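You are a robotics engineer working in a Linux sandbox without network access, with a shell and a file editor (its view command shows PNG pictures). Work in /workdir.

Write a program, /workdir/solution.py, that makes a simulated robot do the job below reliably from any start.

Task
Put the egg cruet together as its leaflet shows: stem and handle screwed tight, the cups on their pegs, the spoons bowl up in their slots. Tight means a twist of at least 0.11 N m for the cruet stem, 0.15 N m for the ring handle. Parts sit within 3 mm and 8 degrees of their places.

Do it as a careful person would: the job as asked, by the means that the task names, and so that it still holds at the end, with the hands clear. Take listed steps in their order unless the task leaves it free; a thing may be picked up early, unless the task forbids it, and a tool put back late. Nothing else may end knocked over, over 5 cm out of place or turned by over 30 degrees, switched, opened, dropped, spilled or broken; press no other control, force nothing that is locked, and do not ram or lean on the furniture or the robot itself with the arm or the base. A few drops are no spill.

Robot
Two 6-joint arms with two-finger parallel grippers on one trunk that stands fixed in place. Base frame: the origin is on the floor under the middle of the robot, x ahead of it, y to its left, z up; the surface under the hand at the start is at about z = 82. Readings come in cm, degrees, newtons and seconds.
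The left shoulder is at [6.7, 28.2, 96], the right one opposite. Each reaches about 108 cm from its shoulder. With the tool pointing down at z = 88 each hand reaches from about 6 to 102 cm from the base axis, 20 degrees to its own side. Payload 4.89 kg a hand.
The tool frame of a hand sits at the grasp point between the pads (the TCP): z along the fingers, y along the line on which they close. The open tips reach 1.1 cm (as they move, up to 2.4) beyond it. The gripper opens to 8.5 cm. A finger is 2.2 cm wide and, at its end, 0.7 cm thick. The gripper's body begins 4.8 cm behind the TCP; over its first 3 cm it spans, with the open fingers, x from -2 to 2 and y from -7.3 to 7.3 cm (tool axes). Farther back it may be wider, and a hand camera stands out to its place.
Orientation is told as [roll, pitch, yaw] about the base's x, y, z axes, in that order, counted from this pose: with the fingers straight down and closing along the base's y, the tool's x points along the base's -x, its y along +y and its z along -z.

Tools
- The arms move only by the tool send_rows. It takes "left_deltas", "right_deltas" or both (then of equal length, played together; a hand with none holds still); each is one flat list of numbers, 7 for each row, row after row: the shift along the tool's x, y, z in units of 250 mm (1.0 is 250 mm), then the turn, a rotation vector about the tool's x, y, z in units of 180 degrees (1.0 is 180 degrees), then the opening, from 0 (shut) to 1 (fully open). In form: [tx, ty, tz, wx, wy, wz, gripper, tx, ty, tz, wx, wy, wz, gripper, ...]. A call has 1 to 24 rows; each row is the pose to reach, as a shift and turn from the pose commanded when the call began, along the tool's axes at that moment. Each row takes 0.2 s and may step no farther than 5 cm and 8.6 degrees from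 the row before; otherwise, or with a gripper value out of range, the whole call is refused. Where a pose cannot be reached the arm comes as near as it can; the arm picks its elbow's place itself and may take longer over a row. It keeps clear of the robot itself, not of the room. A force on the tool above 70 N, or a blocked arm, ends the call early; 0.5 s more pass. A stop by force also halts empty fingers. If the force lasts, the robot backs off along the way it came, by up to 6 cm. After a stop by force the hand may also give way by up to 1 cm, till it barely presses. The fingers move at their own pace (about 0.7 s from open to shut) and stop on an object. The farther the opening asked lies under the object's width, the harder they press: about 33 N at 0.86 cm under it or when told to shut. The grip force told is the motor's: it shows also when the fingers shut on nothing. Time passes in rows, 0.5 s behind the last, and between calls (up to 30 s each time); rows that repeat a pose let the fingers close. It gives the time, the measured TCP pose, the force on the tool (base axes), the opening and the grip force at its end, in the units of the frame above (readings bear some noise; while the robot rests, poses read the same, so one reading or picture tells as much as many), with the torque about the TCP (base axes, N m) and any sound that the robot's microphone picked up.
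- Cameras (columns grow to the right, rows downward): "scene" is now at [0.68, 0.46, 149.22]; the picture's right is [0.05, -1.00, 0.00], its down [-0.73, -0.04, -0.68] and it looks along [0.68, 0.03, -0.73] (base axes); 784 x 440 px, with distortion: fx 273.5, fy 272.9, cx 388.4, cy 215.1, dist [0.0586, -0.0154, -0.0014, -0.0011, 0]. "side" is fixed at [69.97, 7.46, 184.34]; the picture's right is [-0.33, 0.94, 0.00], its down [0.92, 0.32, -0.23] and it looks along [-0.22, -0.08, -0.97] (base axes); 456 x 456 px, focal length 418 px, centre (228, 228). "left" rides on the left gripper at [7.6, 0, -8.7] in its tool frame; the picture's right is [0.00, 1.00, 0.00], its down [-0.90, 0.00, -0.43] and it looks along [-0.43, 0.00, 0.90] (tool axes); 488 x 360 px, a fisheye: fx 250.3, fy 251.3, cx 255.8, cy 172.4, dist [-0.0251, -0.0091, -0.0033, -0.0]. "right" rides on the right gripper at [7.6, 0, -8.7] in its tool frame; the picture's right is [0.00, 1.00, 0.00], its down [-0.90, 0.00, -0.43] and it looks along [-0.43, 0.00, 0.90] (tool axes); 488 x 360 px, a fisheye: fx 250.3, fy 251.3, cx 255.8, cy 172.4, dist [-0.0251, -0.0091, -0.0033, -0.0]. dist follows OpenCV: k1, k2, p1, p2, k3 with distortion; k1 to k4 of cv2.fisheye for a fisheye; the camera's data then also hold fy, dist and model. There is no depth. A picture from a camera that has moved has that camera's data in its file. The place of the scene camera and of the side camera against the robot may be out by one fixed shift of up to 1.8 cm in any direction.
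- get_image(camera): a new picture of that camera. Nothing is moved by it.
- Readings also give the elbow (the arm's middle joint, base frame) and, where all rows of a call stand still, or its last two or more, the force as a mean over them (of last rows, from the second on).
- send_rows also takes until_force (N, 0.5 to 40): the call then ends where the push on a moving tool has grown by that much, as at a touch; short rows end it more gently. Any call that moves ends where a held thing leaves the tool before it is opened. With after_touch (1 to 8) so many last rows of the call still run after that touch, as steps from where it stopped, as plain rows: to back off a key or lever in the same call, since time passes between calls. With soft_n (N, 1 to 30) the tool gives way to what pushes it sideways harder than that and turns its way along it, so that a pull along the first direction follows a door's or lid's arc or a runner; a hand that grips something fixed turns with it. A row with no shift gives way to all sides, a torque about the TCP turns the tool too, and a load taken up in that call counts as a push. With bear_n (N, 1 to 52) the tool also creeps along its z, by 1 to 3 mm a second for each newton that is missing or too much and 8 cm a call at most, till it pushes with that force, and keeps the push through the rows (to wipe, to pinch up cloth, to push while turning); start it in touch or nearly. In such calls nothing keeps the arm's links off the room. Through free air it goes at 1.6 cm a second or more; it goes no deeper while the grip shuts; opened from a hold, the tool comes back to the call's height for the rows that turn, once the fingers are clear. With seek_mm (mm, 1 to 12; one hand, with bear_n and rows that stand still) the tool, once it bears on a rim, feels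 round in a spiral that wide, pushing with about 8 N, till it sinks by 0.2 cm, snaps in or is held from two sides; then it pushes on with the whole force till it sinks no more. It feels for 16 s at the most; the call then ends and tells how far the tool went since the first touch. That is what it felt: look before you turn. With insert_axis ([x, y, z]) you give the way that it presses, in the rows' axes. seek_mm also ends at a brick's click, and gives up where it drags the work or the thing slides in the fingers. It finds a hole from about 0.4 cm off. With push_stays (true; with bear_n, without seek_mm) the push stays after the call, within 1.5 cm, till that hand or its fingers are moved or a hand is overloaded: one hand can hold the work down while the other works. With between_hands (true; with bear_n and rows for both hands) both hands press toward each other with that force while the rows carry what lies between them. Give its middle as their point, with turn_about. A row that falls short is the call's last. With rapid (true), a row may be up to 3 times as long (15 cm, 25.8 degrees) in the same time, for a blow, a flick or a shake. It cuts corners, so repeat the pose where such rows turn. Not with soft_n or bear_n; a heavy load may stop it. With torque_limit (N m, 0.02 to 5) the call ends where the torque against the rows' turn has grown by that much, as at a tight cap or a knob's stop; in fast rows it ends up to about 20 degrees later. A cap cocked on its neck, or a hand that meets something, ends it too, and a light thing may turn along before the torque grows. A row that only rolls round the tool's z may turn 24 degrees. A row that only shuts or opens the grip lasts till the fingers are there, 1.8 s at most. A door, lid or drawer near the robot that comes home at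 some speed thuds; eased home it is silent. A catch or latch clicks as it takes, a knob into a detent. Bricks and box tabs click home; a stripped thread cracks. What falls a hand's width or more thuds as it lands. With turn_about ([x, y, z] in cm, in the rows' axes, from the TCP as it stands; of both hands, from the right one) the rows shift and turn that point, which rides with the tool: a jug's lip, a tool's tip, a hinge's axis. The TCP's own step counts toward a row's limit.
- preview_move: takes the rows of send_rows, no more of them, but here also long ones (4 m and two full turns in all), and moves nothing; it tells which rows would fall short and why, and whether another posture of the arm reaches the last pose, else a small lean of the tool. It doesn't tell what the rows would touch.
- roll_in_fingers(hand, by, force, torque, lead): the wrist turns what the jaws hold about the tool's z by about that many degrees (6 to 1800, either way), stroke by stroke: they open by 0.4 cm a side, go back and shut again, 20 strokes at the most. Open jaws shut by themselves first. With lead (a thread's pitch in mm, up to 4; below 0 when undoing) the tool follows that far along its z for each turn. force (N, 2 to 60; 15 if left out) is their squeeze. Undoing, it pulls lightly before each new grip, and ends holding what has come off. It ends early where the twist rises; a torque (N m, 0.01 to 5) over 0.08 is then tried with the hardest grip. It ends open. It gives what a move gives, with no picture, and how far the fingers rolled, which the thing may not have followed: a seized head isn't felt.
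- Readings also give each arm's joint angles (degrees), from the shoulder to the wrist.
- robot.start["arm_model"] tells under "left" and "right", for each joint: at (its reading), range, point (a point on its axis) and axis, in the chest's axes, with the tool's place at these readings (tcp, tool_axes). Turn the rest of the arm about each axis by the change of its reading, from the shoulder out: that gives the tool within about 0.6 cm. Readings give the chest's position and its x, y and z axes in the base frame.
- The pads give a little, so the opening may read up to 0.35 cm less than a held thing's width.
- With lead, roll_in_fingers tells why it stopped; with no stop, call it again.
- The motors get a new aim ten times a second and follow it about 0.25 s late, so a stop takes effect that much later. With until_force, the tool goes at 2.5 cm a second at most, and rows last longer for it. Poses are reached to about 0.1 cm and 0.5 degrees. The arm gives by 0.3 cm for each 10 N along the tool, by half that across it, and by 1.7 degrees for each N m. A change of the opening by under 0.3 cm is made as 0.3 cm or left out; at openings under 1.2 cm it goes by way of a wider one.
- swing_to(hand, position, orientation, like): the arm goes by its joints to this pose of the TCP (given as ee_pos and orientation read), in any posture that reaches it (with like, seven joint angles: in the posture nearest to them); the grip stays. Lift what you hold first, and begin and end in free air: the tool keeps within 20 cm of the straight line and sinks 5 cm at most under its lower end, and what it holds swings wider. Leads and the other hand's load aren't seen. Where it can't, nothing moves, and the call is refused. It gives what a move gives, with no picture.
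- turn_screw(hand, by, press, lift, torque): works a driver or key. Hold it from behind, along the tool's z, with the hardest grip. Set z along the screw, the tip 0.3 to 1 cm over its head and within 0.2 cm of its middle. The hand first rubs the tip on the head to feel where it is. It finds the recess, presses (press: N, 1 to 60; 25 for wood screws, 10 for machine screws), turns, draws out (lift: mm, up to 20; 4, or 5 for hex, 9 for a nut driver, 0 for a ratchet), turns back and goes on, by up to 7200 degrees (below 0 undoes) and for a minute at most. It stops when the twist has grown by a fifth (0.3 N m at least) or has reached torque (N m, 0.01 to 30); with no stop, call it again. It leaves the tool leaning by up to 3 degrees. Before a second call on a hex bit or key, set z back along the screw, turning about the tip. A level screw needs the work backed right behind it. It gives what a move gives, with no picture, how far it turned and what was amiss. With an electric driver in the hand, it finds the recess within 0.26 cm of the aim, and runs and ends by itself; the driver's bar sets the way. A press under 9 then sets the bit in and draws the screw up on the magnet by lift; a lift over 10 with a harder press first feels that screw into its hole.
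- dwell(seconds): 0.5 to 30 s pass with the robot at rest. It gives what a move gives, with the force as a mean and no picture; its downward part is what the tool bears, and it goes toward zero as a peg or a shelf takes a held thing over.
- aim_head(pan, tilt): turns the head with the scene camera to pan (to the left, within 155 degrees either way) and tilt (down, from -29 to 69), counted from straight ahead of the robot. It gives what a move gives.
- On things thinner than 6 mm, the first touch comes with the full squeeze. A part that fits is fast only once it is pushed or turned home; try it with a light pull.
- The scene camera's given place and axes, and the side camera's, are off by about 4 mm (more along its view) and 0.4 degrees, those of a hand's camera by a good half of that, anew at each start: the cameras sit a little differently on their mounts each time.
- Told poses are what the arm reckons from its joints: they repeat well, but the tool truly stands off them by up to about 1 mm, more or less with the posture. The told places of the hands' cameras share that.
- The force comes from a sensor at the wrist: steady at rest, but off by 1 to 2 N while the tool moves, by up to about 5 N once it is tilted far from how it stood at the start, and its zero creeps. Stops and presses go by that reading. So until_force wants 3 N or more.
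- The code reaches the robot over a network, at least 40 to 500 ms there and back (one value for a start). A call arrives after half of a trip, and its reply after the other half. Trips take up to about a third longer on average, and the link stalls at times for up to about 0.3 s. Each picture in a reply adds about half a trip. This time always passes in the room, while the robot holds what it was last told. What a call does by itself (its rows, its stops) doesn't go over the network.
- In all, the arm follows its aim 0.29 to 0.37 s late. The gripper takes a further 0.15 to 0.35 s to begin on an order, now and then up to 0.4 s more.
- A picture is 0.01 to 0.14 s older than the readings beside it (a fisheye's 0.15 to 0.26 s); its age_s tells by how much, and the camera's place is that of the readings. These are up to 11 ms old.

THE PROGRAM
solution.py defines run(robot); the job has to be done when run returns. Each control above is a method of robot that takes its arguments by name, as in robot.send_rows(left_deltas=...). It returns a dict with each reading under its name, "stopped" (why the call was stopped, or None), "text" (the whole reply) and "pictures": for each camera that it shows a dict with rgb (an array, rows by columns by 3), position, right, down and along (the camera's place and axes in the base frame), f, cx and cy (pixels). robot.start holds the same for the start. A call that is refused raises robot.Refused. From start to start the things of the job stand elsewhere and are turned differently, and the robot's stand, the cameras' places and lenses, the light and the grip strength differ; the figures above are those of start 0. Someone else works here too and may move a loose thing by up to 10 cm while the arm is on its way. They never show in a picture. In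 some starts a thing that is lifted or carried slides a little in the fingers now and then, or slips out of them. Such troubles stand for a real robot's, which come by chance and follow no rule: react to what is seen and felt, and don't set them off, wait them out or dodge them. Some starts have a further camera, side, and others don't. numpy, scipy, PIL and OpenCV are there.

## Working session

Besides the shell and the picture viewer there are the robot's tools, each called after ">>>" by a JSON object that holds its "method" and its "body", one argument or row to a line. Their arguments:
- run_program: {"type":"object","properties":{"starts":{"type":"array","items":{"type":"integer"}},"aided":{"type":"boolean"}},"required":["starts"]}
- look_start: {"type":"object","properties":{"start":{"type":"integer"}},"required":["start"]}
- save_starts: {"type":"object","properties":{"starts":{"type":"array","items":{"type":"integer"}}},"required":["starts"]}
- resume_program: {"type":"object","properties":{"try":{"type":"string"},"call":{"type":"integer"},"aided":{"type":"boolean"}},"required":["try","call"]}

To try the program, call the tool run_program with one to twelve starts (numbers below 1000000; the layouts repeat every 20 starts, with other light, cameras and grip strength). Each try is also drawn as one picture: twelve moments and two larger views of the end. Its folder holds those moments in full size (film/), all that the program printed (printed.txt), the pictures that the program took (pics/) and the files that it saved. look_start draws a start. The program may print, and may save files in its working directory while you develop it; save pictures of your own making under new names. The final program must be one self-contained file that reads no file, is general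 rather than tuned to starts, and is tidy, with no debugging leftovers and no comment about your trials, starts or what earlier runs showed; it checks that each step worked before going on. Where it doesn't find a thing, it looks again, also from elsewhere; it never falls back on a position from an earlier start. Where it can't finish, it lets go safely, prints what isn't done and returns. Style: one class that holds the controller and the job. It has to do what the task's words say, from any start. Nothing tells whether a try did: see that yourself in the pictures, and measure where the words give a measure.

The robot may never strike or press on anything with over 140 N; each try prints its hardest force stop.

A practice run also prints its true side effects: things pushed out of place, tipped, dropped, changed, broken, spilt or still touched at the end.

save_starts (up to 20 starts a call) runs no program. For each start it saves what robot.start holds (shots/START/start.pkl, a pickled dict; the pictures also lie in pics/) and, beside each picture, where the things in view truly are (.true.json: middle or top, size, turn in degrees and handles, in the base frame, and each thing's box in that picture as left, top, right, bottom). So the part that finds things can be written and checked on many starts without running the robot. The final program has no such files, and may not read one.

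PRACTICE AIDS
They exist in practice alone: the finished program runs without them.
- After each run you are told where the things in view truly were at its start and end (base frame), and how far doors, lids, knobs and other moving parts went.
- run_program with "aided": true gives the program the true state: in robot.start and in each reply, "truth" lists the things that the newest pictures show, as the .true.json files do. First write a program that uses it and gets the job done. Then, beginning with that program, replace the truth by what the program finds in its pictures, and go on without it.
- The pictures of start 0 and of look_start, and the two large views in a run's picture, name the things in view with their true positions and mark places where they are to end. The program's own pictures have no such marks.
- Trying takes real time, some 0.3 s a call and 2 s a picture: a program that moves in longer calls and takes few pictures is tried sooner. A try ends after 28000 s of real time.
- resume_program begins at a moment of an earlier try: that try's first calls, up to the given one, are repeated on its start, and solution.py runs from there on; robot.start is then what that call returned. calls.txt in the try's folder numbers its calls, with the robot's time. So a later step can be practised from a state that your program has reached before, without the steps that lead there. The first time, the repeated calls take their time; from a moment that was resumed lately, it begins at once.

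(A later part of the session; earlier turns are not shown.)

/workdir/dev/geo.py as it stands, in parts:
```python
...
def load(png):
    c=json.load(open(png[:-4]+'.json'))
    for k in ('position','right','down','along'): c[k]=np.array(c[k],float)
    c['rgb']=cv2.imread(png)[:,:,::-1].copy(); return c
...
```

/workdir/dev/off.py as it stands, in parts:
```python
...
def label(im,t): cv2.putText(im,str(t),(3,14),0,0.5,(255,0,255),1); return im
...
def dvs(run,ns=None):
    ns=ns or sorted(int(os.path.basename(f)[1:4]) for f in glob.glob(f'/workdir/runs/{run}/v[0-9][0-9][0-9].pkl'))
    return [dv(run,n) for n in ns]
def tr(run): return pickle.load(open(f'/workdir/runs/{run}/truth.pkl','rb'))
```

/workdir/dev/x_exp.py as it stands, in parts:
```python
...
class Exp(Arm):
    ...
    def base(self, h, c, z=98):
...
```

```bash
cd /workdir/dev; cat off.py t14.py go14.sh; cat x_exp.py | head -150; ls /workdir/runs | tail -30
```

```text
"""offline helpers on top of the solution parts"""
import glob, json, pickle, os, sys, time
import geo
from geo import sheet, start, truth, load
for f in sorted(glob.glob("/workdir/dev/p[1-4]_*.py")): exec(compile(open(f).read(),f,'exec'))
np.set_printoptions(suppress=True,precision=2,linewidth=200)
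A0=np.array([[0,1,0],[-0.9028,0,-0.4301],[-0.4301,0,0.9028]]).T; A0/=np.linalg.norm(A0,axis=0)
TOLD={'left':np.array([7.5665,.0992,-8.5307]),'right':np.array([7.5688,.1203,-8.785])}
def cal_views(pics,hand,calpics=None,widths=None):
    V=[make_view(p) for p in pics]; calpics=calpics or pics
    v=moved(V[0],TOLD[hand],A0); v.rgb=np.median([p['rgb'] for p in calpics],0)
    m,q=calibrate_mount(v); out=[]
    for i,w in enumerate(V):
        R=w.axes@A0.T; p=w.position-R@TOLD[hand]; w=moved(w,p+R@m.position,R@m.axes); w.valid=open_area(m,8.5 if widths is None else widths[i]); w.field=w.field*w.valid[...,None]; w.tool=(p,R); out.append(w)
    return out
def run_views(run,hand,skip=1):
    fs=sorted(glob.glob(f'/workdir/runs/{run}/pics/*{hand}.png')); P=[load(f) for f in fs]
    return cal_views(P[skip:],hand,P)
def draw(view,part,pose,half=None,size=400,dots=True,centre=None):
    pts,_=outline(part,(view.position-pose[0])@pose[1]); u=project(view,pose[0]+pts@pose[1].T)
    c=(u.max(0)+u.min(0))/2 if centre is None else project(view,centre); half=half or (np.ptp(u,axis=0).max()/2+8); k=size/(2*half)
    im=cv2.warpAffine(view.rgb,np.array([[k,0,size/2-k*c[0]],[0,k,size/2-k*c[1]]]),(size,size),flags=cv2.INTER_CUBIC)
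    if dots:
        for p in (u-c)*k+size/2: cv2.circle(im,(int(round(p[0])),int(round(p[1]))),1,(0,255,255),-1)
    return im
def label(im,t): cv2.putText(im,str(t),(3,14),0,0.5,(255,0,255),1); return im
def lv(f):
    v=Record(**pickle.load(open(f,'rb'))); v.field=edge_field(v.rgb)*v.valid[...,None]; v.tints=metal_tints(v.rgb)*v.valid[...,None]; return v
def lvs(run,pat='*'): return [lv(f) for f in sorted(glob.glob(f'/workdir/runs/{run}/v[0-9][0-9][0-9]_{pat}.pkl'))]
def dv(run,n):
    d=pickle.load(open(f'/workdir/runs/{run}/v{n:03d}.pkl','rb')); v=Record(**d); v.rgb=cv2.imdecode(v.rgb,1)
    v.valid=np.unpackbits(v.valid).reshape(v.rgb.shape[:2]).astype(np.float32); v.field=edge_field(v.rgb)*v.valid[...,None]; v.tints=metal_tints(v.rgb)*v.valid[...,None]; return v
def dvs(run,ns=None):
    ns=ns or sorted(int(os.path.basename(f)[1:4]) for f in glob.glob(f'/workdir/runs/{run}/v[0-9][0-9][0-9].pkl'))
    return [dv(run,n) for n in ns]
def tr(run): return pickle.load(open(f'/workdir/runs/{run}/truth.pkl','rb'))
from off import *
N={'stem':'cruet stem','cup':'plated egg cup','plate':'slotted spoon plate','collar':'gilt collar','handle':'ring handle','spoon':'egg spoon'}
def bench(run):
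    l=[l for l in open(f'/workdir/runs/{run}/log.txt') if '. fit' in l][-1]
    import re; x=[float(v) for v in re.findall(r'-?\d+\.?\d*',l.split('<')[1].split('>')[0])]
    return np.array([x[0],x[1],82]),turn(Z,wrap(bearing(x[6:8])-30,60))
if __name__=='__main__':
  for s in map(int,sys.argv[1:]):
    run=f'014_start{s}'; A=dvs(run); T=tr(run); B=bench(run)
    for hand,V,kinds in (('left',A[-12:-6],(PLATE,STEM,HANDLE,COLLAR)),('right',A[-6:],(CUP,))):
        t=time.time(); mid=place(B,np.array([-1.,27*SIDE[hand],0]))
        V=without(V,[place((B[0]+1.4*Z,B[1]),BASE_DISC.skin)])
        for k in kinds:
            maps=plan_maps(V,mid,(18,20)); C=candidates(V,maps,k,k.tilts[:3] if k is CUP else k.tilts[:2] if k is HANDLE else (0,),6 if k is CUP else 2); out=[]; n=0
            for pose,sc in sorted(C,key=lambda c:-c[1]-.7*min(.4,sheen(V,k.look,c[0]))):
                sc2=verdict(V,k.look,pose)
                tt=min((t_ for t_ in T if t_['name']==N[k.name]),key=lambda t_:np.linalg.norm(middle(k,pose)-t_['centre'])); d=np.linalg.norm(middle(k,pose)-tt['centre'])
                if sc2<0.2: continue
                tilt=angle_between(pose[1][:,2],Z)
                out.append('%.2f+%.2f%s'%(sc2,sheen(V,k.look,pose),'[%.2f%s]'%(d,' t%d/%d'%(tilt,tt['tilt']) if tilt>1 or tt['tilt'] else '') if d<1 else ''))
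                if n<k.count: n+=1; V=without(V,[place(pose,k.look.skin)])
            print(s,k.name,' '.join(out[:k.count+3][4 if k is CUP else 0:]))
        print('   time',round(time.time()-t,1))
(python3 t14.py 40 41 42 43 44 45 > /tmp/a.txt & python3 t14.py 46 47 48 49 50 51 > /tmp/b.txt; wait); cat /tmp/a.txt /tmp/b.txt | grep -v time | sort -k2,2 -s | grep -E "$1"; grep time /tmp/a.txt | head -2

np.set_printoptions(suppress=True, precision=2, linewidth=200)
I3 = np.eye(3)
MID = {'cruet stem': 5.75, 'plated egg cup': 2.6, 'slotted spoon plate': 0.8, 'gilt collar': 0.7, 'ring handle': 2.9, 'egg spoon': 5.05}


class Exp(Arm):
    def things(self, name):
        return [t for t in self.robot.start['truth'] if t['name'] == name]

    def true(self, name, near, h='scene'):
        ts = [t for t in self.call('get_image', camera=h)['truth'] if t['name'] == name]
        if ts:
            t = min(ts, key=lambda t: np.linalg.norm(np.array(t['centre']) - near)); self.log('TRUE', name, t['centre'], t['yaw'], t['tilt'], t['foot_top_z'])

    def foot(self, t):
        return np.array([*t['centre'][:2], t['foot_top_z'][0]])

    def over(self, h, p, yaw, z=103):
        a = self.pose(h)
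        self.move(h, (at_height(a[0], max(z, a[0][2])), a[1]), (at_height(p, max(z, p[2])), upright(yaw)), (np.array(p, float), upright(yaw)))

    def park(self, h):
        self.over(h, np.array([50, 40 * SIDE[h], 110.]), 0)

    def base(self, h, c, z=98):
        V = []
        for yaw in (-60, 0, 60):
            self.over(h, at_height(c, z), yaw); V.append(self.look(h, 'base'))
        pose, sc = fit(V, BASE_DISC, (at_height(c, 83.3), I3), [shift(X, 1), shift(Y, 1), shift(Z, .5)])
        pose, sc = max((fit(V, BASE, (pose[0], turn(Z, a)), [swing(Z, 5)], (1,)) for a in range(0, 60, 10)), key=lambda r: r[1])
        pose, sc = fit(V, BASE, pose, [shift(X, .2), shift(Y, .2), shift(Z, .3), swing(Z, 2)])
        self.log('base', h, pose[0], bearing(pose[1][:, 0]), sc)
        return pose

    def locate(self, h, part, pose, z, yaw, tag, spin=0):
        V = []
        for back in (6, 0):
            self.over(h, at_height(pose[0], z) + back * heading(yaw), yaw); V.append(self.look(h, tag))
        pose, sc = fit(V, part, pose, [shift(X, .4), shift(Y, .4), shift(Z, .15)] + ([swing(Z, spin)] if spin else []))
        self.log('locate', tag, pose[0], bearing(pose[1][:, 0]), sc)
        return pose, V

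    def inhand(self, h, part, rel, tag):
        v = self.look(h, tag); p, R = v.tool
        pose = (p + R @ rel[0], R @ rel[1])
        got, sc = fit([v], part, pose, [shift(R[:, 0], .2), shift(R[:, 1], .15)])
        self.log('inhand', tag, (got[0] - pose[0]) @ R, sc)
        return v

    def refresh(self):
        self.robot.start['truth'] = self.call('get_image', camera='scene')['truth']

    def torque(self, h, n=4):
        return np.array([self.call('dwell', seconds=0.5)[h + '_ft_torque'][2] for _ in range(n)])

    def take(self, h, part, pose, zlook, yaw, tcp, width, tag, spin=0, shut=0, lean=I3):
        pose, V = self.locate(h, part, pose, zlook, yaw, tag, spin)
        self.grip(h, width)
        if spin and part is not PLATE: yaw = yaw + wrap(bearing(pose[1][:, 0]) - yaw, 180)
        self.move(h, (pose[0] + (tcp + 3) * Z, lean @ upright(yaw))); self.move(h, (pose[0] + tcp * Z, lean @ upright(yaw))); self.look(h, tag + '_at')
        self.grip(h, shut); self.show(h, 'shut')
        p, R = self.pose(h); rel = ((pose[0] - p) @ R, R.T @ pose[1]); self.log('rel', rel[0])
        self.inhand(h, part, rel, tag + '_shut')
        return rel

    def put(self, h, part, rel, seat, yaw, above, tag, z=103, width=None):
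        R = upright(yaw); goal = seat + above * Z - R @ rel[0]
        self.over(h, goal, yaw, z); self.move(h, (goal, R)); self.log('goal', goal); self.show(h, 'hover')
        self.inhand(h, part, rel, tag + '_hover')
        self.move(h, (goal - (above + .3) * Z, R), step=.3, until_force=5); self.show(h, 'touch'); self.log('left over', self.pose(h)[0] - goal + above * Z)
        self.look(h, tag + '_touch')
        if width:
            self.grip(h, width); p, R = self.pose(h); self.move(h, (p + 6 * Z, R)); self.look(h, tag + '_done')
003_start0
004_start9
005_start1
005_start11
005_start14
005_start3
005_start8
007_start0
007_start5
007_start9
008_start17
009_start17
010_start17
011_start17
012_start11
012_start17
012_start9
013_start5
014_start40
014_start41
014_start42
014_start43
014_start44
014_start45
014_start46
014_start47
014_start48
014_start49
014_start50
014_start51
```

View /workdir/start0/pics/000_scene.png

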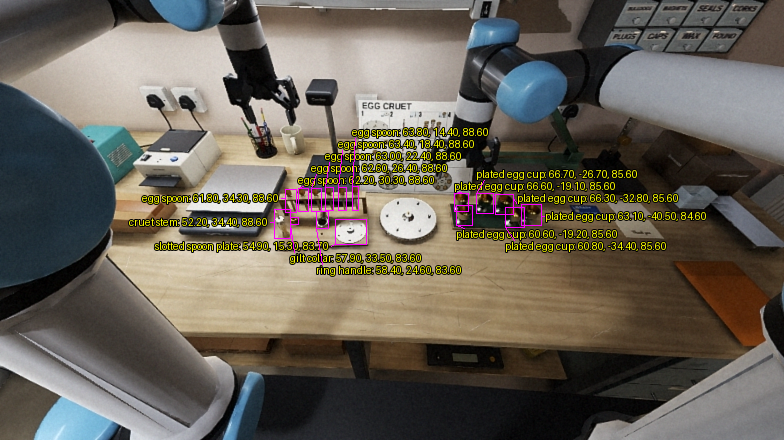

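```bash
cd /workdir/dev; cat e8.py; echo -----; cat e9.py; echo ----; cat e7.py | head -80
```

```text
def run(robot):
    b = Exp(robot); h = 'left'
    st = b.things('cruet stem')[0]['centre']
    k = int(np.argmin([apart(st, q) for q in ((56.5, 30.6), (53.7, 31.5), (52.5, 30))]))
    c = np.array([(68.5, -5.8, 83.4), (64.55, -5.4, 83.4), (61.6, -7.6, 83.4)][k]); b.log('variant', k, st)
    b.look('left'); b.park('right')
    base = b.base(h, c); c = base[0]; az = bearing(base[1][:, 0])
    def roll(deg, step, **kw):
        n = int(np.ceil(abs(deg) / step)); g = b.width[h] / 8.5
        o = b.call('send_rows', left_deltas=[v for i in range(1, n + 1) for v in (0, 0, 0, 0, 0, deg * i / n / 180, g)], **kw)
        b.show(h, 'roll %s' % str(o['stopped'])[:70]); return o['stopped']
    def screw(name, width, final):
        for i in range(10):
            if roll(180, (12, 18, 23)[k], torque_limit=0.06, **({'bear_n': 4} if k != 1 or i == 0 else {})): break
            b.grip(h, width); roll(-180, 23); b.grip(h, 0)
        b.true(name, c + 10 * Z, h)
        roll(24, 1.0, torque_limit=final); b.true(name, c + 10 * Z, h)
    rel = b.take(h, STEM, (b.foot(b.things('cruet stem')[0]), I3), 99, 0, 7.2, 4.0, 'stem')
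    b.put(h, STEM, rel, c + 1.2 * Z, 70, 2.0, 'stem')
    screw('cruet stem', 3.2, 0.15)
    b.grip(h, 8.5); p, R = b.pose(h); b.move(h, (p + 10 * Z, R))
    t = b.things('slotted spoon plate')[0]
    rel = b.take(h, PLATE, (b.foot(t), turn(Z, t['yaw'] + 30)), 95, 0, 2.85, 4.0, 'plate', spin=5)
    have = bearing((upright(0) @ rel[1])[:, 0]); yaw = wrap(az + 30 - have, 60)
    b.put(h, PLATE, rel, c + 8.7 * Z, yaw, 4.6, 'plate', width=4.0); b.true('slotted spoon plate', c, h)
    t = b.things('gilt collar')[0]
    rel = b.take(h, COLLAR, (b.foot(t), I3), 97, 0, 2.55, 3.6, 'collar')
    b.put(h, COLLAR, rel, c + 10.3 * Z, 0, 3.0, 'collar', width=4.0); b.true('gilt collar', c, h)
    t = b.things('ring handle')[0]
    rel = b.take(h, HANDLE, (b.foot(t), turn(Z, t['yaw'])), 97, 90, 6.0, 3.0, 'handle', spin=10)
    b.put(h, HANDLE, rel, c + 11.7 * Z, 70, 1.6, 'handle', z=106)
    screw('ring handle', 5.0, 0.15); b.true('slotted spoon plate', c, h); b.true('cruet stem', c, h)
    held = b.pose(h)
    b.grip(h, 8.5); p, R = b.pose(h); b.move(h, (p + 4 * Z, R))
    V = []
    for yaw in (-60, 0, 60):
        b.over(h, at_height(c, 104), yaw); V.append(b.look(h, 'top'))
    plate, sc = max((fit(V, PLATE, (c + 8.7 * Z, turn(Z, a)), [swing(Z, 5), shift(X, .2), shift(Y, .2), shift(Z, .2)]) for a in range(0, 60, 8)), key=lambda r: r[1])
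    b.log('plate', plate[0], bearing(plate[1][:, 0]), sc, 'pegs', az); az = bearing(plate[1][:, 0])
    for n, t in enumerate(sorted(b.things('egg spoon'), key=lambda t: t['centre'][1])[:3]):
        pose = (b.foot(t), turn(Z, t['yaw'])); yaw = t['yaw'] + 90; V = []
        for back in (-4, 0):
            b.over(h, at_height(pose[0], 98) + back * heading(yaw), yaw, 106 if back else 98); V.append(b.look(h, 'spoon'))
        pose, sc = fit(V, SPOON, pose, [shift(X, .3), shift(Y, .3), shift(Z, .2), swing(heading(yaw + 90), 2, 8 * Z)]); b.log('spoon', t['centre'], pose[0], pose[1][:, 2], sc)
        b.grip(h, 2.8); tcp = pose[0] + pose[1][:, 2] * 8.45 + 1.3 * Z + 0.3 * heading(yaw + 180)
        b.move(h, (tcp, upright(yaw))); b.look(h, 'spoon_at'); b.grip(h, 0)
        p, R = b.pose(h); rel = ((pose[0] - p) @ R, R.T @ pose[1]); b.log(rel[0])
        b.move(h, (p + 8 * Z, R), step=2); b.inhand(h, SPOON, rel, 'spoon_up')
        a = az + 120 + 60 * n; R = upright(wrap(a + 180)); seat = plate[0] + SLOT_CIRCLE * heading(a) + 0.3 * Z
        goal = seat + 0.8 * Z - R @ rel[0]; b.over(h, goal, wrap(a + 180), 106); b.move(h, (goal, R)); b.inhand(h, SPOON, rel, 'spoon_hover')
        b.move(h, (goal - 7.7 * Z, R), step=.5, until_force=4); b.show(h, 'touch'); b.log('left over', b.pose(h)[0] - goal + 7.45 * Z); b.look(h, 'spoon_touch')
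        b.grip(h, 2.8); p, R = b.pose(h); b.move(h, (at_height(p, 104), R)); b.look(h, 'spoon_done'); b.true('egg spoon', seat, h); b.log('seat', seat, a)
    b.grip(h, 5); b.over(h, held[0] + 3 * Z, lean_and_yaw(h, held)[1] + (180 if lean_and_yaw(h, held)[1] < -50 else 0), 106); b.move(h, (held[0], b.pose(h)[1])); b.grip(h, 0)
    for i in range(14):
        roll(4, 2)
        if 'crack' in b.state['text'] or 'sound' in b.state['text']: b.log([l for l in b.state['text'].split('\n') if 'crack' in l or 'sound' in l])
    b.true('slotted spoon plate', c, h); b.true('cruet stem', c, h); b.true('ring handle', c, h)
    b.grip(h, 8.5); p, R = b.pose(h); b.move(h, (p + 6 * Z, R))
-----
def run(robot):
    b = Exp(robot); h = 'left'; b.park('right')
    c = np.array([60, -5, 104.]); b.over(h, c, 20, 104)
    def go(d, tag, n=1, **kw):
        p, R = b.pose(h); d = np.array(d, float)
        b.play(h, [(p + d[:3] * (i + 1) / n, Rotation.from_rotvec(d[3:] * (i + 1) / n, degrees=True).as_matrix() @ R) for i in range(n)], **kw)
        q, Q = b.pose(h); b.log(tag, d, '->', q - p - d[:3], Rotation.from_matrix(Q @ R.T).as_rotvec(degrees=True) - d[3:])
    for k in range(3): go([0, 0, -1, 0, 0, 0], 'z', 2)
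    for ax in (0, 1):
        for s in (1, 1, -1, -1, -1):
            d = np.zeros(6); d[ax] = .05 * s; go(d, 'small')
    for k in range(3): go([0, 0, -.3, 0, 0, 0], 'z')
    for s in (1, 1, -1): go([0, 0, 0, .2 * s, 0, 0], 'rot')
    for k in range(2): go([0, 0, -1.5, 0, 0, 0], 'zf', 4, until_force=5)
    for k in range(2): go([0, 0, 1.5, 0, 0, 0], 'up', 2)
    for k in range(2): go([0, 0, -1.5, 0, 0, 0], 'z', 4)
    go([0, 0, 0, 0, 0, 0], 'still', 3)
    b.over(h, [45, 0, 104], 0, 104)
    b.move('right', (np.array([45., -24, 112]), turn(X, 85) @ upright(-90))); b.look('right', 'side')
    b.over(h, [45, 0, 104], 90, 104); b.look('right', 'side')
----
def run(robot):
    b = Exp(robot); c = np.array([68.97, -5.72, 83.31]); h = 'left'; b.width[h] = 0
    p, R = b.pose(h); b.move(h, (p + 3 * Z, R))
    rel = np.array([0.0, 0, 5.98]); R = upright(60)
    goal = at_height(c, 96.5) - R @ rel
    b.over(h, goal, 60, 106); b.move(h, (goal, R)); b.show(h, 'hover')
    b.move(h, (goal - 1.6 * Z, R), step=.3, until_force=5); b.show(h, 'touch'); b.true('ring handle', c + 15 * Z)
    def roll(deg, step, **kw):
        n = int(np.ceil(abs(deg) / step)); g = b.width[h] / 8.5
        o = b.call('send_rows', left_deltas=[v for i in range(1, n + 1) for v in (0, 0, 0, 0, 0, deg * i / n / 180, g)], **kw)
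        b.show(h, 'roll %s' % str(o['stopped'])[:60]); return o['stopped']
    for i in range(9):
        if roll(180, 15, bear_n=4, torque_limit=0.06): break
        b.true('ring handle', c + 15 * Z)
        b.grip(h, 5.0); roll(-180, 23); b.grip(h, 0)
    b.true('ring handle', c + 15 * Z); b.true('slotted spoon plate', c)
    roll(20, 1.0, torque_limit=0.2); b.true('ring handle', c + 15 * Z); b.true('slotted spoon plate', c); b.true('cruet stem', c)
    b.grip(h, 8.5); p, R = b.pose(h); b.move(h, (p + 6 * Z, R)); b.over(h, at_height(c, 106) + [-10, 20, 0], 0, 106); b.look(h); b.refresh()
    V = []
    for yaw in (-60, 0, 60):
        b.over(h, at_height(c, 104), yaw); V.append(b.look(h, 'top'))
    plate, sc = max((fit(V, PLATE, (at_height(c, 92.0), turn(Z, a)), [swing(Z, 5), shift(X, .2), shift(Y, .2), shift(Z, .2)]) for a in range(0, 60, 8)), key=lambda r: r[1])
    b.log('plate', plate[0], bearing(plate[1][:, 0]), sc); az = bearing(plate[1][:, 0])
    for k, t in enumerate(sorted(b.things('egg spoon'), key=lambda t: t['centre'][1])[:3]):
        pose = (b.foot(t), turn(Z, t['yaw'])); yaw = t['yaw'] + 90; V = []
        for back in (-4, 0):
            b.over(h, at_height(pose[0], 98) + back * heading(yaw), yaw, 104 if back else 98); V.append(b.look(h, 'spoon'))
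        pose, sc = fit(V, SPOON, pose, [shift(X, .3), shift(Y, .3), shift(Z, .2), swing(heading(yaw + 90), 2, 8 * Z)]); b.log('spoon', t['centre'], pose[0], pose[1][:, 2], sc)
        b.grip(h, 2.8); tcp = pose[0] + pose[1][:, 2] * 8.45 + 1.3 * Z + 0.3 * heading(yaw + 180)
        b.move(h, (tcp, upright(yaw))); b.look(h, 'spoon_at'); b.grip(h, 0); b.show(h, 'shut'); b.look(h, 'spoon_shut')
        p, R = b.pose(h); rel = ((pose[0] - p) @ R, R.T @ pose[1]); b.log(rel[0])
        b.move(h, (p + 8 * Z, R), step=2); b.show(h, 'up'); b.inhand(h, SPOON, rel, 'spoon_up'); b.true('egg spoon', p)
        a = az + 120 + 60 * k; R = upright(wrap(a + 180)); seat = plate[0] + SLOT_CIRCLE * heading(a)
        goal = seat + 0.8 * Z - R @ rel[0]; b.over(h, goal, wrap(a + 180), 106); b.move(h, (goal, R)); b.show(h, 'hover'); b.inhand(h, SPOON, rel, 'spoon_hover')
        b.move(h, (goal - 7.6 * Z, R), step=.4, until_force=4); b.show(h, 'touch'); b.log('left over', b.pose(h)[0] - goal + 7.15 * Z); b.look(h, 'spoon_touch')
        b.grip(h, 2.8); p, R = b.pose(h); b.move(h, (at_height(p, 104), R)); b.look(h, 'spoon_done'); b.true('egg spoon', seat); b.log('seat', seat, a)
```

```bash
cd /workdir; cat > /tmp/tt.py <<'E'
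import sys; sys.path.insert(0,'/workdir/dev')
from off import *
B=pickle.load(open('/workdir/dev/base.pkl','rb'))
print(type(B), B if not isinstance(B,dict) else {k:np.round(v,1) for k,v in B.items()})
T=tr('014_start40'); print(T[0])
print(sorted(set(t['name'] for t in T)))
E
cd dev; python3 /tmp/tt.py; ls ../runs/012_start17; head -c 3000 ../runs/012_start17/printed.txt
```

```text
<class 'dict'> {0: array([61.5, -2.3]), 1: array([ 65.5, -21.7]), 2: array([ 67.3, -13. ]), 3: array([ 62.5, -27.4]), 4: array([ 65.8, -10.9]), 5: array([60.8, -7.1]), 6: array([64.9, -7.3]), 7: array([76.6, -7.9]), 8: array([60.4, -9.4]), 9: array([64.6, -5.4]), 10: array([ 61.6, -19. ]), 11: array([61.2, -7.2]), 12: array([68.5, -2.8]), 13: array([68.8, -9.1]), 14: array([78.7, -7.3]), 15: array([79.9, -7. ]), 16: array([ 59.5, -23.5]), 17: array([69. , -5.7]), 18: array([ 58. , -16.9]), 19: array([67.3, -1.6])}
{'name': 'plated egg cup', 'centre': [66.6, -19.1, 85.6], 'size': [4.2, 4.0, 5.2], 'yaw': -89.0, 'tilt': 0, 'foot_top_z': [83.0, 88.2]}
['cruet stem', 'egg spoon', 'gilt collar', 'plated egg cup', 'ring handle', 'slotted spoon plate']
calls.txt
film
film.png
log.txt
pics
printed.txt
solution.py
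v001_left_.pkl
v002_left_base.pkl
v003_left_base.pkl
v004_left_base.pkl
v005_left_stem.pkl
v006_left_stem.pkl
v007_left_stem_at.pkl
v008_left_stem_shut.pkl
v009_left_stem_hover.pkl
v010_left_stem_touch.pkl
v011_left_plate.pkl
v012_left_plate.pkl
v013_left_plate_at.pkl
v014_left_plate_shut.pkl
v015_left_plate_hover.pkl
v016_left_plate_touch.pkl
v017_left_plate_done.pkl
v018_left_collar.pkl
v019_left_collar.pkl
v020_left_collar_at.pkl
v021_left_collar_shut.pkl
v022_left_collar_hover.pkl
v023_left_collar_touch.pkl
v024_left_collar_done.pkl
v025_left_handle.pkl
v026_left_handle.pkl
v027_left_handle_at.pkl
v028_left_handle_shut.pkl
v029_left_handle_hover.pkl
v030_left_handle_touch.pkl
v031_left_top.pkl
v032_left_top.pkl
v033_left_top.pkl
v034_left_spoon.pkl
v035_left_spoon.pkl
v036_left_spoon_at.pkl
v037_left_spoon_up.pkl
v038_left_spoon_hover.pkl
v039_left_spoon_touch.pkl
v040_left_spoon_done.pkl
v041_left_spoon.pkl
v042_left_spoon.pkl
v043_left_spoon_at.pkl
v044_left_spoon_up.pkl
v045_left_spoon_hover.pkl
v046_left_spoon_touch.pkl
v047_left_spoon_done.pkl
v048_left_spoon.pkl
v049_left_spoon.pkl
v050_left_spoon_at.pkl
v051_left_spoon_up.pkl
v052_left_spoon_hover.pkl
v053_left_spoon_touch.pkl
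v054_left_spoon_done.pkl
```

```bash
cd /workdir; cut -c1-220 runs/012_start17/log.txt | head -150
```

```text
variant 0 [56.5, 30.6, 88.6]
mount left 0.9294117647058824 [ 7.48  0.1  -8.77]
base left [68.97 -5.73 83.32] 36.06444669080693 0.9233451790720539
locate stem [56.5  30.58 82.92] 0.0 1.0106512453296113
shut t 22.2 left [56.48, 30.58, 90.17] [0.4, -0.1, 0.4] F [-0.2, -0.2, 0.2] T [0.03, -0.07, 0.02] w 2.09 25.0
rel [-0.01 -0.05  7.25]
inhand stem_shut [-0.05 -0.02 -0.  ] 0.8716393949883742
goal [68.92 -5.73 93.77]
hover t 27.1 left [68.93, -5.68, 93.68] [0.0, 0.0, 70.0] F [0.2, -0.1, -0.9] T [0.05, -0.01, 0.01] w 2.09 25.2
inhand stem_hover [-0.06 -0.03 -0.  ] 0.8025283032599286
STOP stopped in row 8 (left hand): the force on the tool changed by as much as was as
touch t 29.3 left [68.91, -5.7, 92.13] [-0.2, -0.1, 70.0] F [0.0, -0.2, 1.3] T [0.05, 0.0, 0.02] w 2.09 25.1
left over [-0.01  0.03  0.36]
roll None t 34.2 left [68.98, -5.65, 92.08] [0.1, -0.1, -110.3] F [2.2, 1.7, 2.0] T [0.1, -0.03, 0.02] w 2.09 24.9
roll None t 38.1 left [68.9, -5.74, 91.88] [0.2, 0.0, 69.9] F [-0.4, -0.4, 0.1] T [0.06, -0.09, 0.02] w 3.19 0.1
roll None t 43.0 left [68.96, -5.59, 91.87] [0.2, 0.2, -110.0] F [1.6, 4.5, 3.9] T [0.07, -0.06, 0.04] w 2.09 24.9
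roll None t 47.0 left [68.9, -5.76, 91.71] [-0.2, -0.1, 70.0] F [-0.1, -0.1, 0.0] T [0.01, -0.04, -0.03] w 3.19 0.0
roll stopped in row 15 (left hand): the torque grew by the amount asked; th t 54.2 left [68.96, -5.57, 91.69] [0.0, 0.2, -97.8] F [0.2, 0.4, 0.8] T [-0.01, -0.02, -0.01] w 2.09 24.7
TRUE cruet stem [68.9, -5.7, 90.5] 179.0 0 [84.8, 96.3]
roll None t 59.8 left [68.99, -5.59, 91.69] [0.0, 0.2, -121.7] F [-0.1, -0.4, 0.6] T [0.06, -0.08, 0.01] w 2.09 25.1
TRUE cruet stem [68.9, -5.7, 90.5] 155.0 0 [84.8, 96.3]
locate plate [59.66 11.69 82.92] -52.66362863244948 0.9450353452672557
shut t 74.9 left [59.63, 11.74, 85.75] [-0.3, 0.4, -0.5] F [-0.7, 0.1, 1.0] T [-0.03, -0.09, 0.01] w 2.35 24.1
rel [-0.05 -0.04  2.83]
inhand plate_shut [0.03 0.03 0.  ] 0.9455223225116806
goal [68.92 -5.69 99.45]
hover t 78.7 left [69.0, -5.72, 99.44] [0.3, -0.3, -1.9] F [-0.4, -0.5, -0.2] T [0.06, -0.06, 0.01] w 2.35 25.1
inhand plate_hover [0.03 0.05 0.  ] 0.8254642139250559
STOP stopped in row 17 (left hand): the force on the tool changed by as much as was a
touch t 82.8 left [68.89, -5.68, 95.13] [0.3, 0.2, -1.9] F [-0.2, 0.3, 0.7] T [-0.03, -0.05, 0.01] w 2.35 25.0
left over [-0.03  0.01  0.28]
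TRUE slotted spoon plate [68.9, -5.7, 93.1] -84.0 0 [92.3, 93.9]
locate collar [60.29 26.81 83.01] 0.0 0.9621358521037188
shut t 95.0 left [60.31, 26.84, 85.53] [0.2, 0.0, -0.1] F [0.1, 0.1, 0.7] T [-0.01, -0.01, 0.04] w 2.09 24.7
rel [ 0.02 -0.04  2.52]
inhand collar_shut [0.13 0.04 0.  ] 0.8184993707925058
goal [68.99 -5.69 99.14]
hover t 99.4 left [69.0, -5.69, 99.15] [-0.1, -0.2, 0.0] F [-0.3, -0.5, 0.0] T [0.05, -0.05, 0.02] w 2.09 25.0
inhand collar_hover [ 0.14  0.04 -0.  ] 0.9280197280373693
STOP stopped in row 12 (left hand): the force on the tool changed by as much as was a
touch t 102.5 left [69.0, -5.71, 96.48] [-0.1, 0.2, 0.0] F [-0.5, -0.5, 1.4] T [0.03, -0.06, 0.01] w 2.09 24.8
left over [ 0.01 -0.02  0.34]
TRUE gilt collar [69.0, -5.7, 94.6] -62.0 0 [93.9, 95.3]
locate handle [57.93 20.21 82.71] -81.75435580570583 0.7319514250832858
shut t 115.8 left [57.92, 20.31, 88.68] [0.0, -0.4, 98.3] F [0.2, -0.4, 0.6] T [0.06, 0.01, 0.01] w 0.73 24.9
rel [0.15 0.   5.97]
inhand handle_shut [-0.04  0.06  0.  ] 0.6841392866239436
goal [ 69.02  -5.59 102.6 ]
hover t 119.9 left [68.99, -5.54, 102.55] [0.4, -0.1, 69.9] F [0.0, -0.4, -0.5] T [0.05, -0.04, 0.02] w 0.73 24.8
inhand handle_hover [-0.13  0.06  0.  ] 0.8181702439911955
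STOP stopped in row 7 (left hand): the force on the tool changed by as much as was as
touch t 121.9 left [69.01, -5.62, 101.28] [-0.1, -0.3, 70.4] F [-2.7, -0.3, 1.1] T [0.08, 0.02, -0.01] w 0.73 24.8
left over [-0.01 -0.03  0.28]
roll None t 128.1 left [68.97, -5.7, 101.26] [0.1, -0.3, -110.2] F [-3.5, -2.2, 4.8] T [-0.16, -0.05, 0.01] w 0.73 24.6
roll None t 132.2 left [69.06, -5.62, 101.07] [-0.2, -0.1, 70.4] F [0.1, -0.4, 0.2] T [0.06, 0.01, 0.0] w 5.04 0.0
roll None t 139.5 left [68.96, -5.73, 101.01] [0.2, -0.3, -109.8] F [-3.9, -1.9, 3.3] T [-0.1, -0.01, 0.01] w 0.73 24.5
roll None t 144.2 left [69.06, -5.64, 100.82] [-0.2, -0.2, 70.3] F [0.2, -0.4, -0.1] T [0.06, 0.03, 0.01] w 4.99 0.0
roll None t 151.1 left [68.97, -5.71, 100.74] [0.2, -0.4, -109.7] F [-3.7, -2.1, 4.4] T [0.01, -0.03, 0.01] w 0.73 25.1
roll None t 155.2 left [69.06, -5.63, 100.52] [-0.1, -0.1, 70.3] F [-0.4, -0.8, 0.2] T [0.15, -0.08, 0.01] w 4.95 0.2
roll None t 162.7 left [68.94, -5.75, 100.48] [0.0, -0.3, -109.7] F [-3.7, -2.4, 3.4] T [-0.07, 0.03, 0.05] w 0.73 25.0
roll None t 167.4 left [69.06, -5.64, 100.24] [-0.2, 0.1, 70.4] F [-0.3, -0.5, 0.3] T [0.06, -0.05, 0.02] w 4.95 0.1
roll None t 173.1 left [68.96, -5.72, 100.2] [-0.1, -0.1, -109.9] F [-3.6, -1.8, 5.3] T [0.08, -0.01, 0.04] w 0.77 23.9
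roll None t 177.2 left [69.03, -5.65, 99.9] [0.1, 0.0, 70.3] F [-0.3, -0.4, 0.3] T [0.06, -0.07, 0.01] w 4.99 0.1
roll None t 182.7 left [68.98, -5.7, 99.85] [0.1, -0.3, -109.9] F [-4.0, -1.6, 3.4] T [0.08, 0.05, 0.03] w 0.77 24.7
roll None t 187.1 left [69.03, -5.63, 99.62] [-0.2, 0.1, 70.2] F [0.2, 0.1, 0.3] T [-0.02, 0.01, 0.01] w 4.99 0.1
roll None t 193.4 left [68.98, -5.72, 99.53] [0.0, -0.3, -109.9] F [-4.0, -2.4, 3.8] T [0.13, -0.03, 0.01] w 0.77 24.6
roll None t 197.5 left [69.03, -5.64, 99.31] [-0.1, 0.1, 70.4] F [-0.2, -0.8, 0.4] T [0.07, -0.03, 0.01] w 5.04 0.1
roll stopped in row 3 (left hand): the torque grew by the amount asked; the t 200.4 left [68.98, -5.62, 99.45] [-0.1, 0.1, 48.9] F [-0.6, -0.2, 1.0] T [0.03, -0.05, -0.03] w 0.77 24.6
TRUE ring handle [68.9, -5.7, 98.1] 49.0 0 [95.2, 101.0]
roll None t 205.9 left [68.98, -5.64, 99.45] [-0.1, 0.0, 25.1] F [0.0, -0.2, -0.4] T [0.03, -0.02, 0.03] w 0.77 24.5
TRUE ring handle [68.9, -5.7, 98.1] 25.0 0 [95.2, 101.0]
TRUE slotted spoon plate [68.9, -5.7, 92.9] 135.0 0 [92.1, 93.7]
TRUE cruet stem [68.9, -5.7, 90.4] 14.0 0 [84.6, 96.1]
plate [68.92 -5.69 91.98] 43.98982757193579 0.5649289531234892 pegs 36.06444669080693
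spoon [68.6, 11.0, 88.6] [68.53 11.03 83.6 ] [-0.02 -0.    1.  ] 1.0156047196013196
[-0.44  0.05  9.82]
inhand spoon_up [-0.02 -0.    0.  ] 1.3458620496593388
inhand spoon_hover [-0.03 -0.    0.  ] 0.8906368655499949
STOP stopped in row 16 (left hand): the force on the tool changed by as much as was a
touch t 236.7 left [64.9, -4.54, 95.62] [0.3, -0.3, -15.9] F [-0.5, -0.7, 1.2] T [0.11, -0.08, 0.0] w 1.96 24.7
left over [0.06 0.03 0.17]
TRUE egg spoon [65.4, -4.7, 91.0] -105.0 0 [85.9, 96.0]
seat [65.27 -4.64 92.28] 163.9898275719358
spoon [68.1, 15.0, 88.6] [68.07 15.02 83.32] [-0.01 -0.    1.  ] 0.9122141661473335
[-0.4  -0.01  9.73]
inhand spoon_up [-0.13  0.02  0.  ] 0.8432170418004614
inhand spoon_hover [-0.08  0.02 -0.  ] 0.8716577391787327
STOP stopped in row 16 (left hand): the force on the tool changed by as much as was a
touch t 255.7 left [65.88, -8.6, 95.25] [0.3, 0.2, 44.3] F [0.0, -0.9, 0.7] T [0.13, -0.04, 0.04] w 1.96 24.7
left over [-0.02 -0.   -0.11]
TRUE egg spoon [66.1, -8.3, 91.0] -45.0 0 [85.9, 96.0]
seat [66.19 -8.33 92.28] 223.9898275719358
spoon [67.6, 19.0, 88.6] [67.52 18.96 83.54] [-0.01 -0.    1.  ] 0.8861693665483072
[-0.37  0.11  9.7 ]
inhand spoon_up [-0.04 -0.05 -0.  ] 0.8700247020071966
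inhand spoon_hover [-0.22  0.16  0.  ] 0.28975887060849465
touch t 276.3 left [69.97, -9.69, 95.11] [-0.1, 0.1, 104.1] F [-0.2, -1.8, 0.6] T [0.2, -0.04, 0.02] w 1.96 25.1
left over [-0.06  0.03 -0.23]
TRUE egg spoon [66.1, -8.4, 91.0] -45.0 3 [85.9, 96.0]
seat [69.84 -9.38 92.28] 283.9898275719358
roll None t 287.1 left [68.96, -5.66, 99.45] [-0.1, 0.1, 21.0] F [0.3, -1.0, 2.8] T [0.17, -0.03, 0.02] w 0.77 24.4
roll None t 288.2 left [68.96, -5.66, 99.44] [-0.1, 0.1, 17.0] F [0.3, -0.7, 3.0] T [0.12, 0.0, 0.03] w 0.77 24.8
roll None t 289.2 left [68.96, -5.66, 99.44] [-0.1, 0.1, 12.9] F [0.3, -1.1, 2.9] T [0.2, -0.02, 0.02] w 0.77 25.0
roll None t 290.2 left [68.96, -5.66, 99.44] [-0.1, 0.1, 8.8] F [0.8, -0.7, 2.7] T [0.14, 0.07, 0.03] w 0.77 24.8
roll None t 291.3 left [68.96, -5.66, 99.44] [-0.1, 0.0, 4.9] F [0.4, -1.0, 2.8] T [0.15, -0.01, 0.04] w 0.77 25.1
roll None t 292.4 left [68.96, -5.67, 99.44] [-0.1, 0.0, 0.8] F [0.6, -1.0, 2.8] T [0.15, 0.03, 0.07] w 0.77 25.0
roll None t 293.4 left [68.96, -5.67, 99.43] [-0.1, 0.0, -3.2] F [0.3, -1.3, 2.1] T [0.2, -0.03, 0.03] w 0.77 25.1
roll None t 294.4 left [68.95, -5.67, 99.43] [-0.1, 0.0, -6.8] F [0.7, -1.1, 2.9] T [0.17, 0.03, 0.05] w 0.77 24.3
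roll None t 295.5 left [68.95, -5.67, 99.43] [-0.1, -0.1, -10.8] F [0.2, -1.0, 2.8] T [0.15, -0.05, 0.01] w 0.77 24.5
roll None t 296.5 left [68.95, -5.67, 99.43] [-0.1, -0.1, -14.9] F [0.4, -0.9, 3.2] T [0.1, -0.01, 0.05] w 0.77 25.1
roll None t 297.6 left [68.95, -5.67, 99.43] [-0.1, -0.1, -18.9] F [0.9, -1.1, 2.7] T [0.14, 0.06, 0.06] w 0.77 25.4
roll None t 298.6 left [68.96, -5.67, 99.42] [-0.1, 0.0, -23.0] F [0.0, -0.5, 2.7] T [0.11, 0.01, 0.03] w 0.77 23.8
roll None t 299.7 left [68.95, -5.67, 99.42] [-0.1, 0.0, -27.0] F [0.6, -0.4, 2.5] T [0.08, 0.03, 0.03] w 0.77 24.8
roll None t 300.7 left [68.95, -5.67, 99.42] [-0.1, -0.1, -31.0] F [0.1, -1.3, 2.5] T [0.18, -0.08, 0.02] w 0.77 24.8
TRUE slotted spoon plate [68.9, -5.7, 92.9] 133.0 0 [92.1, 93.7]
TRUE cruet stem [68.9, -5.7, 90.4] 14.0 0 [84.6, 96.1]
TRUE ring handle [68.9, -5.7, 98.1] -31.0 0 [95.2, 101.0]
```

```bash
cd /workdir/dev; cat > /tmp/tt.py <<'E'
import sys; sys.path.insert(0,'/workdir/dev')
from off import *
from t14 import bench
ims=[]
for s in (40,43,45,48,51,47):
    run=f'014_start{s}'; A=dvs(run)
    ims+= [label(A[-11].rgb.copy(),s), A[-5].rgb]
cv2.imwrite('/workdir/v/a.png',cv2.cvtColor(np.vstack([np.hstack(ims[i:i+4]) for i in range(0,12,4)]),cv2.COLOR_RGB2BGR))
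E
python3 /tmp/tt.py
```

```text
(no output)
```

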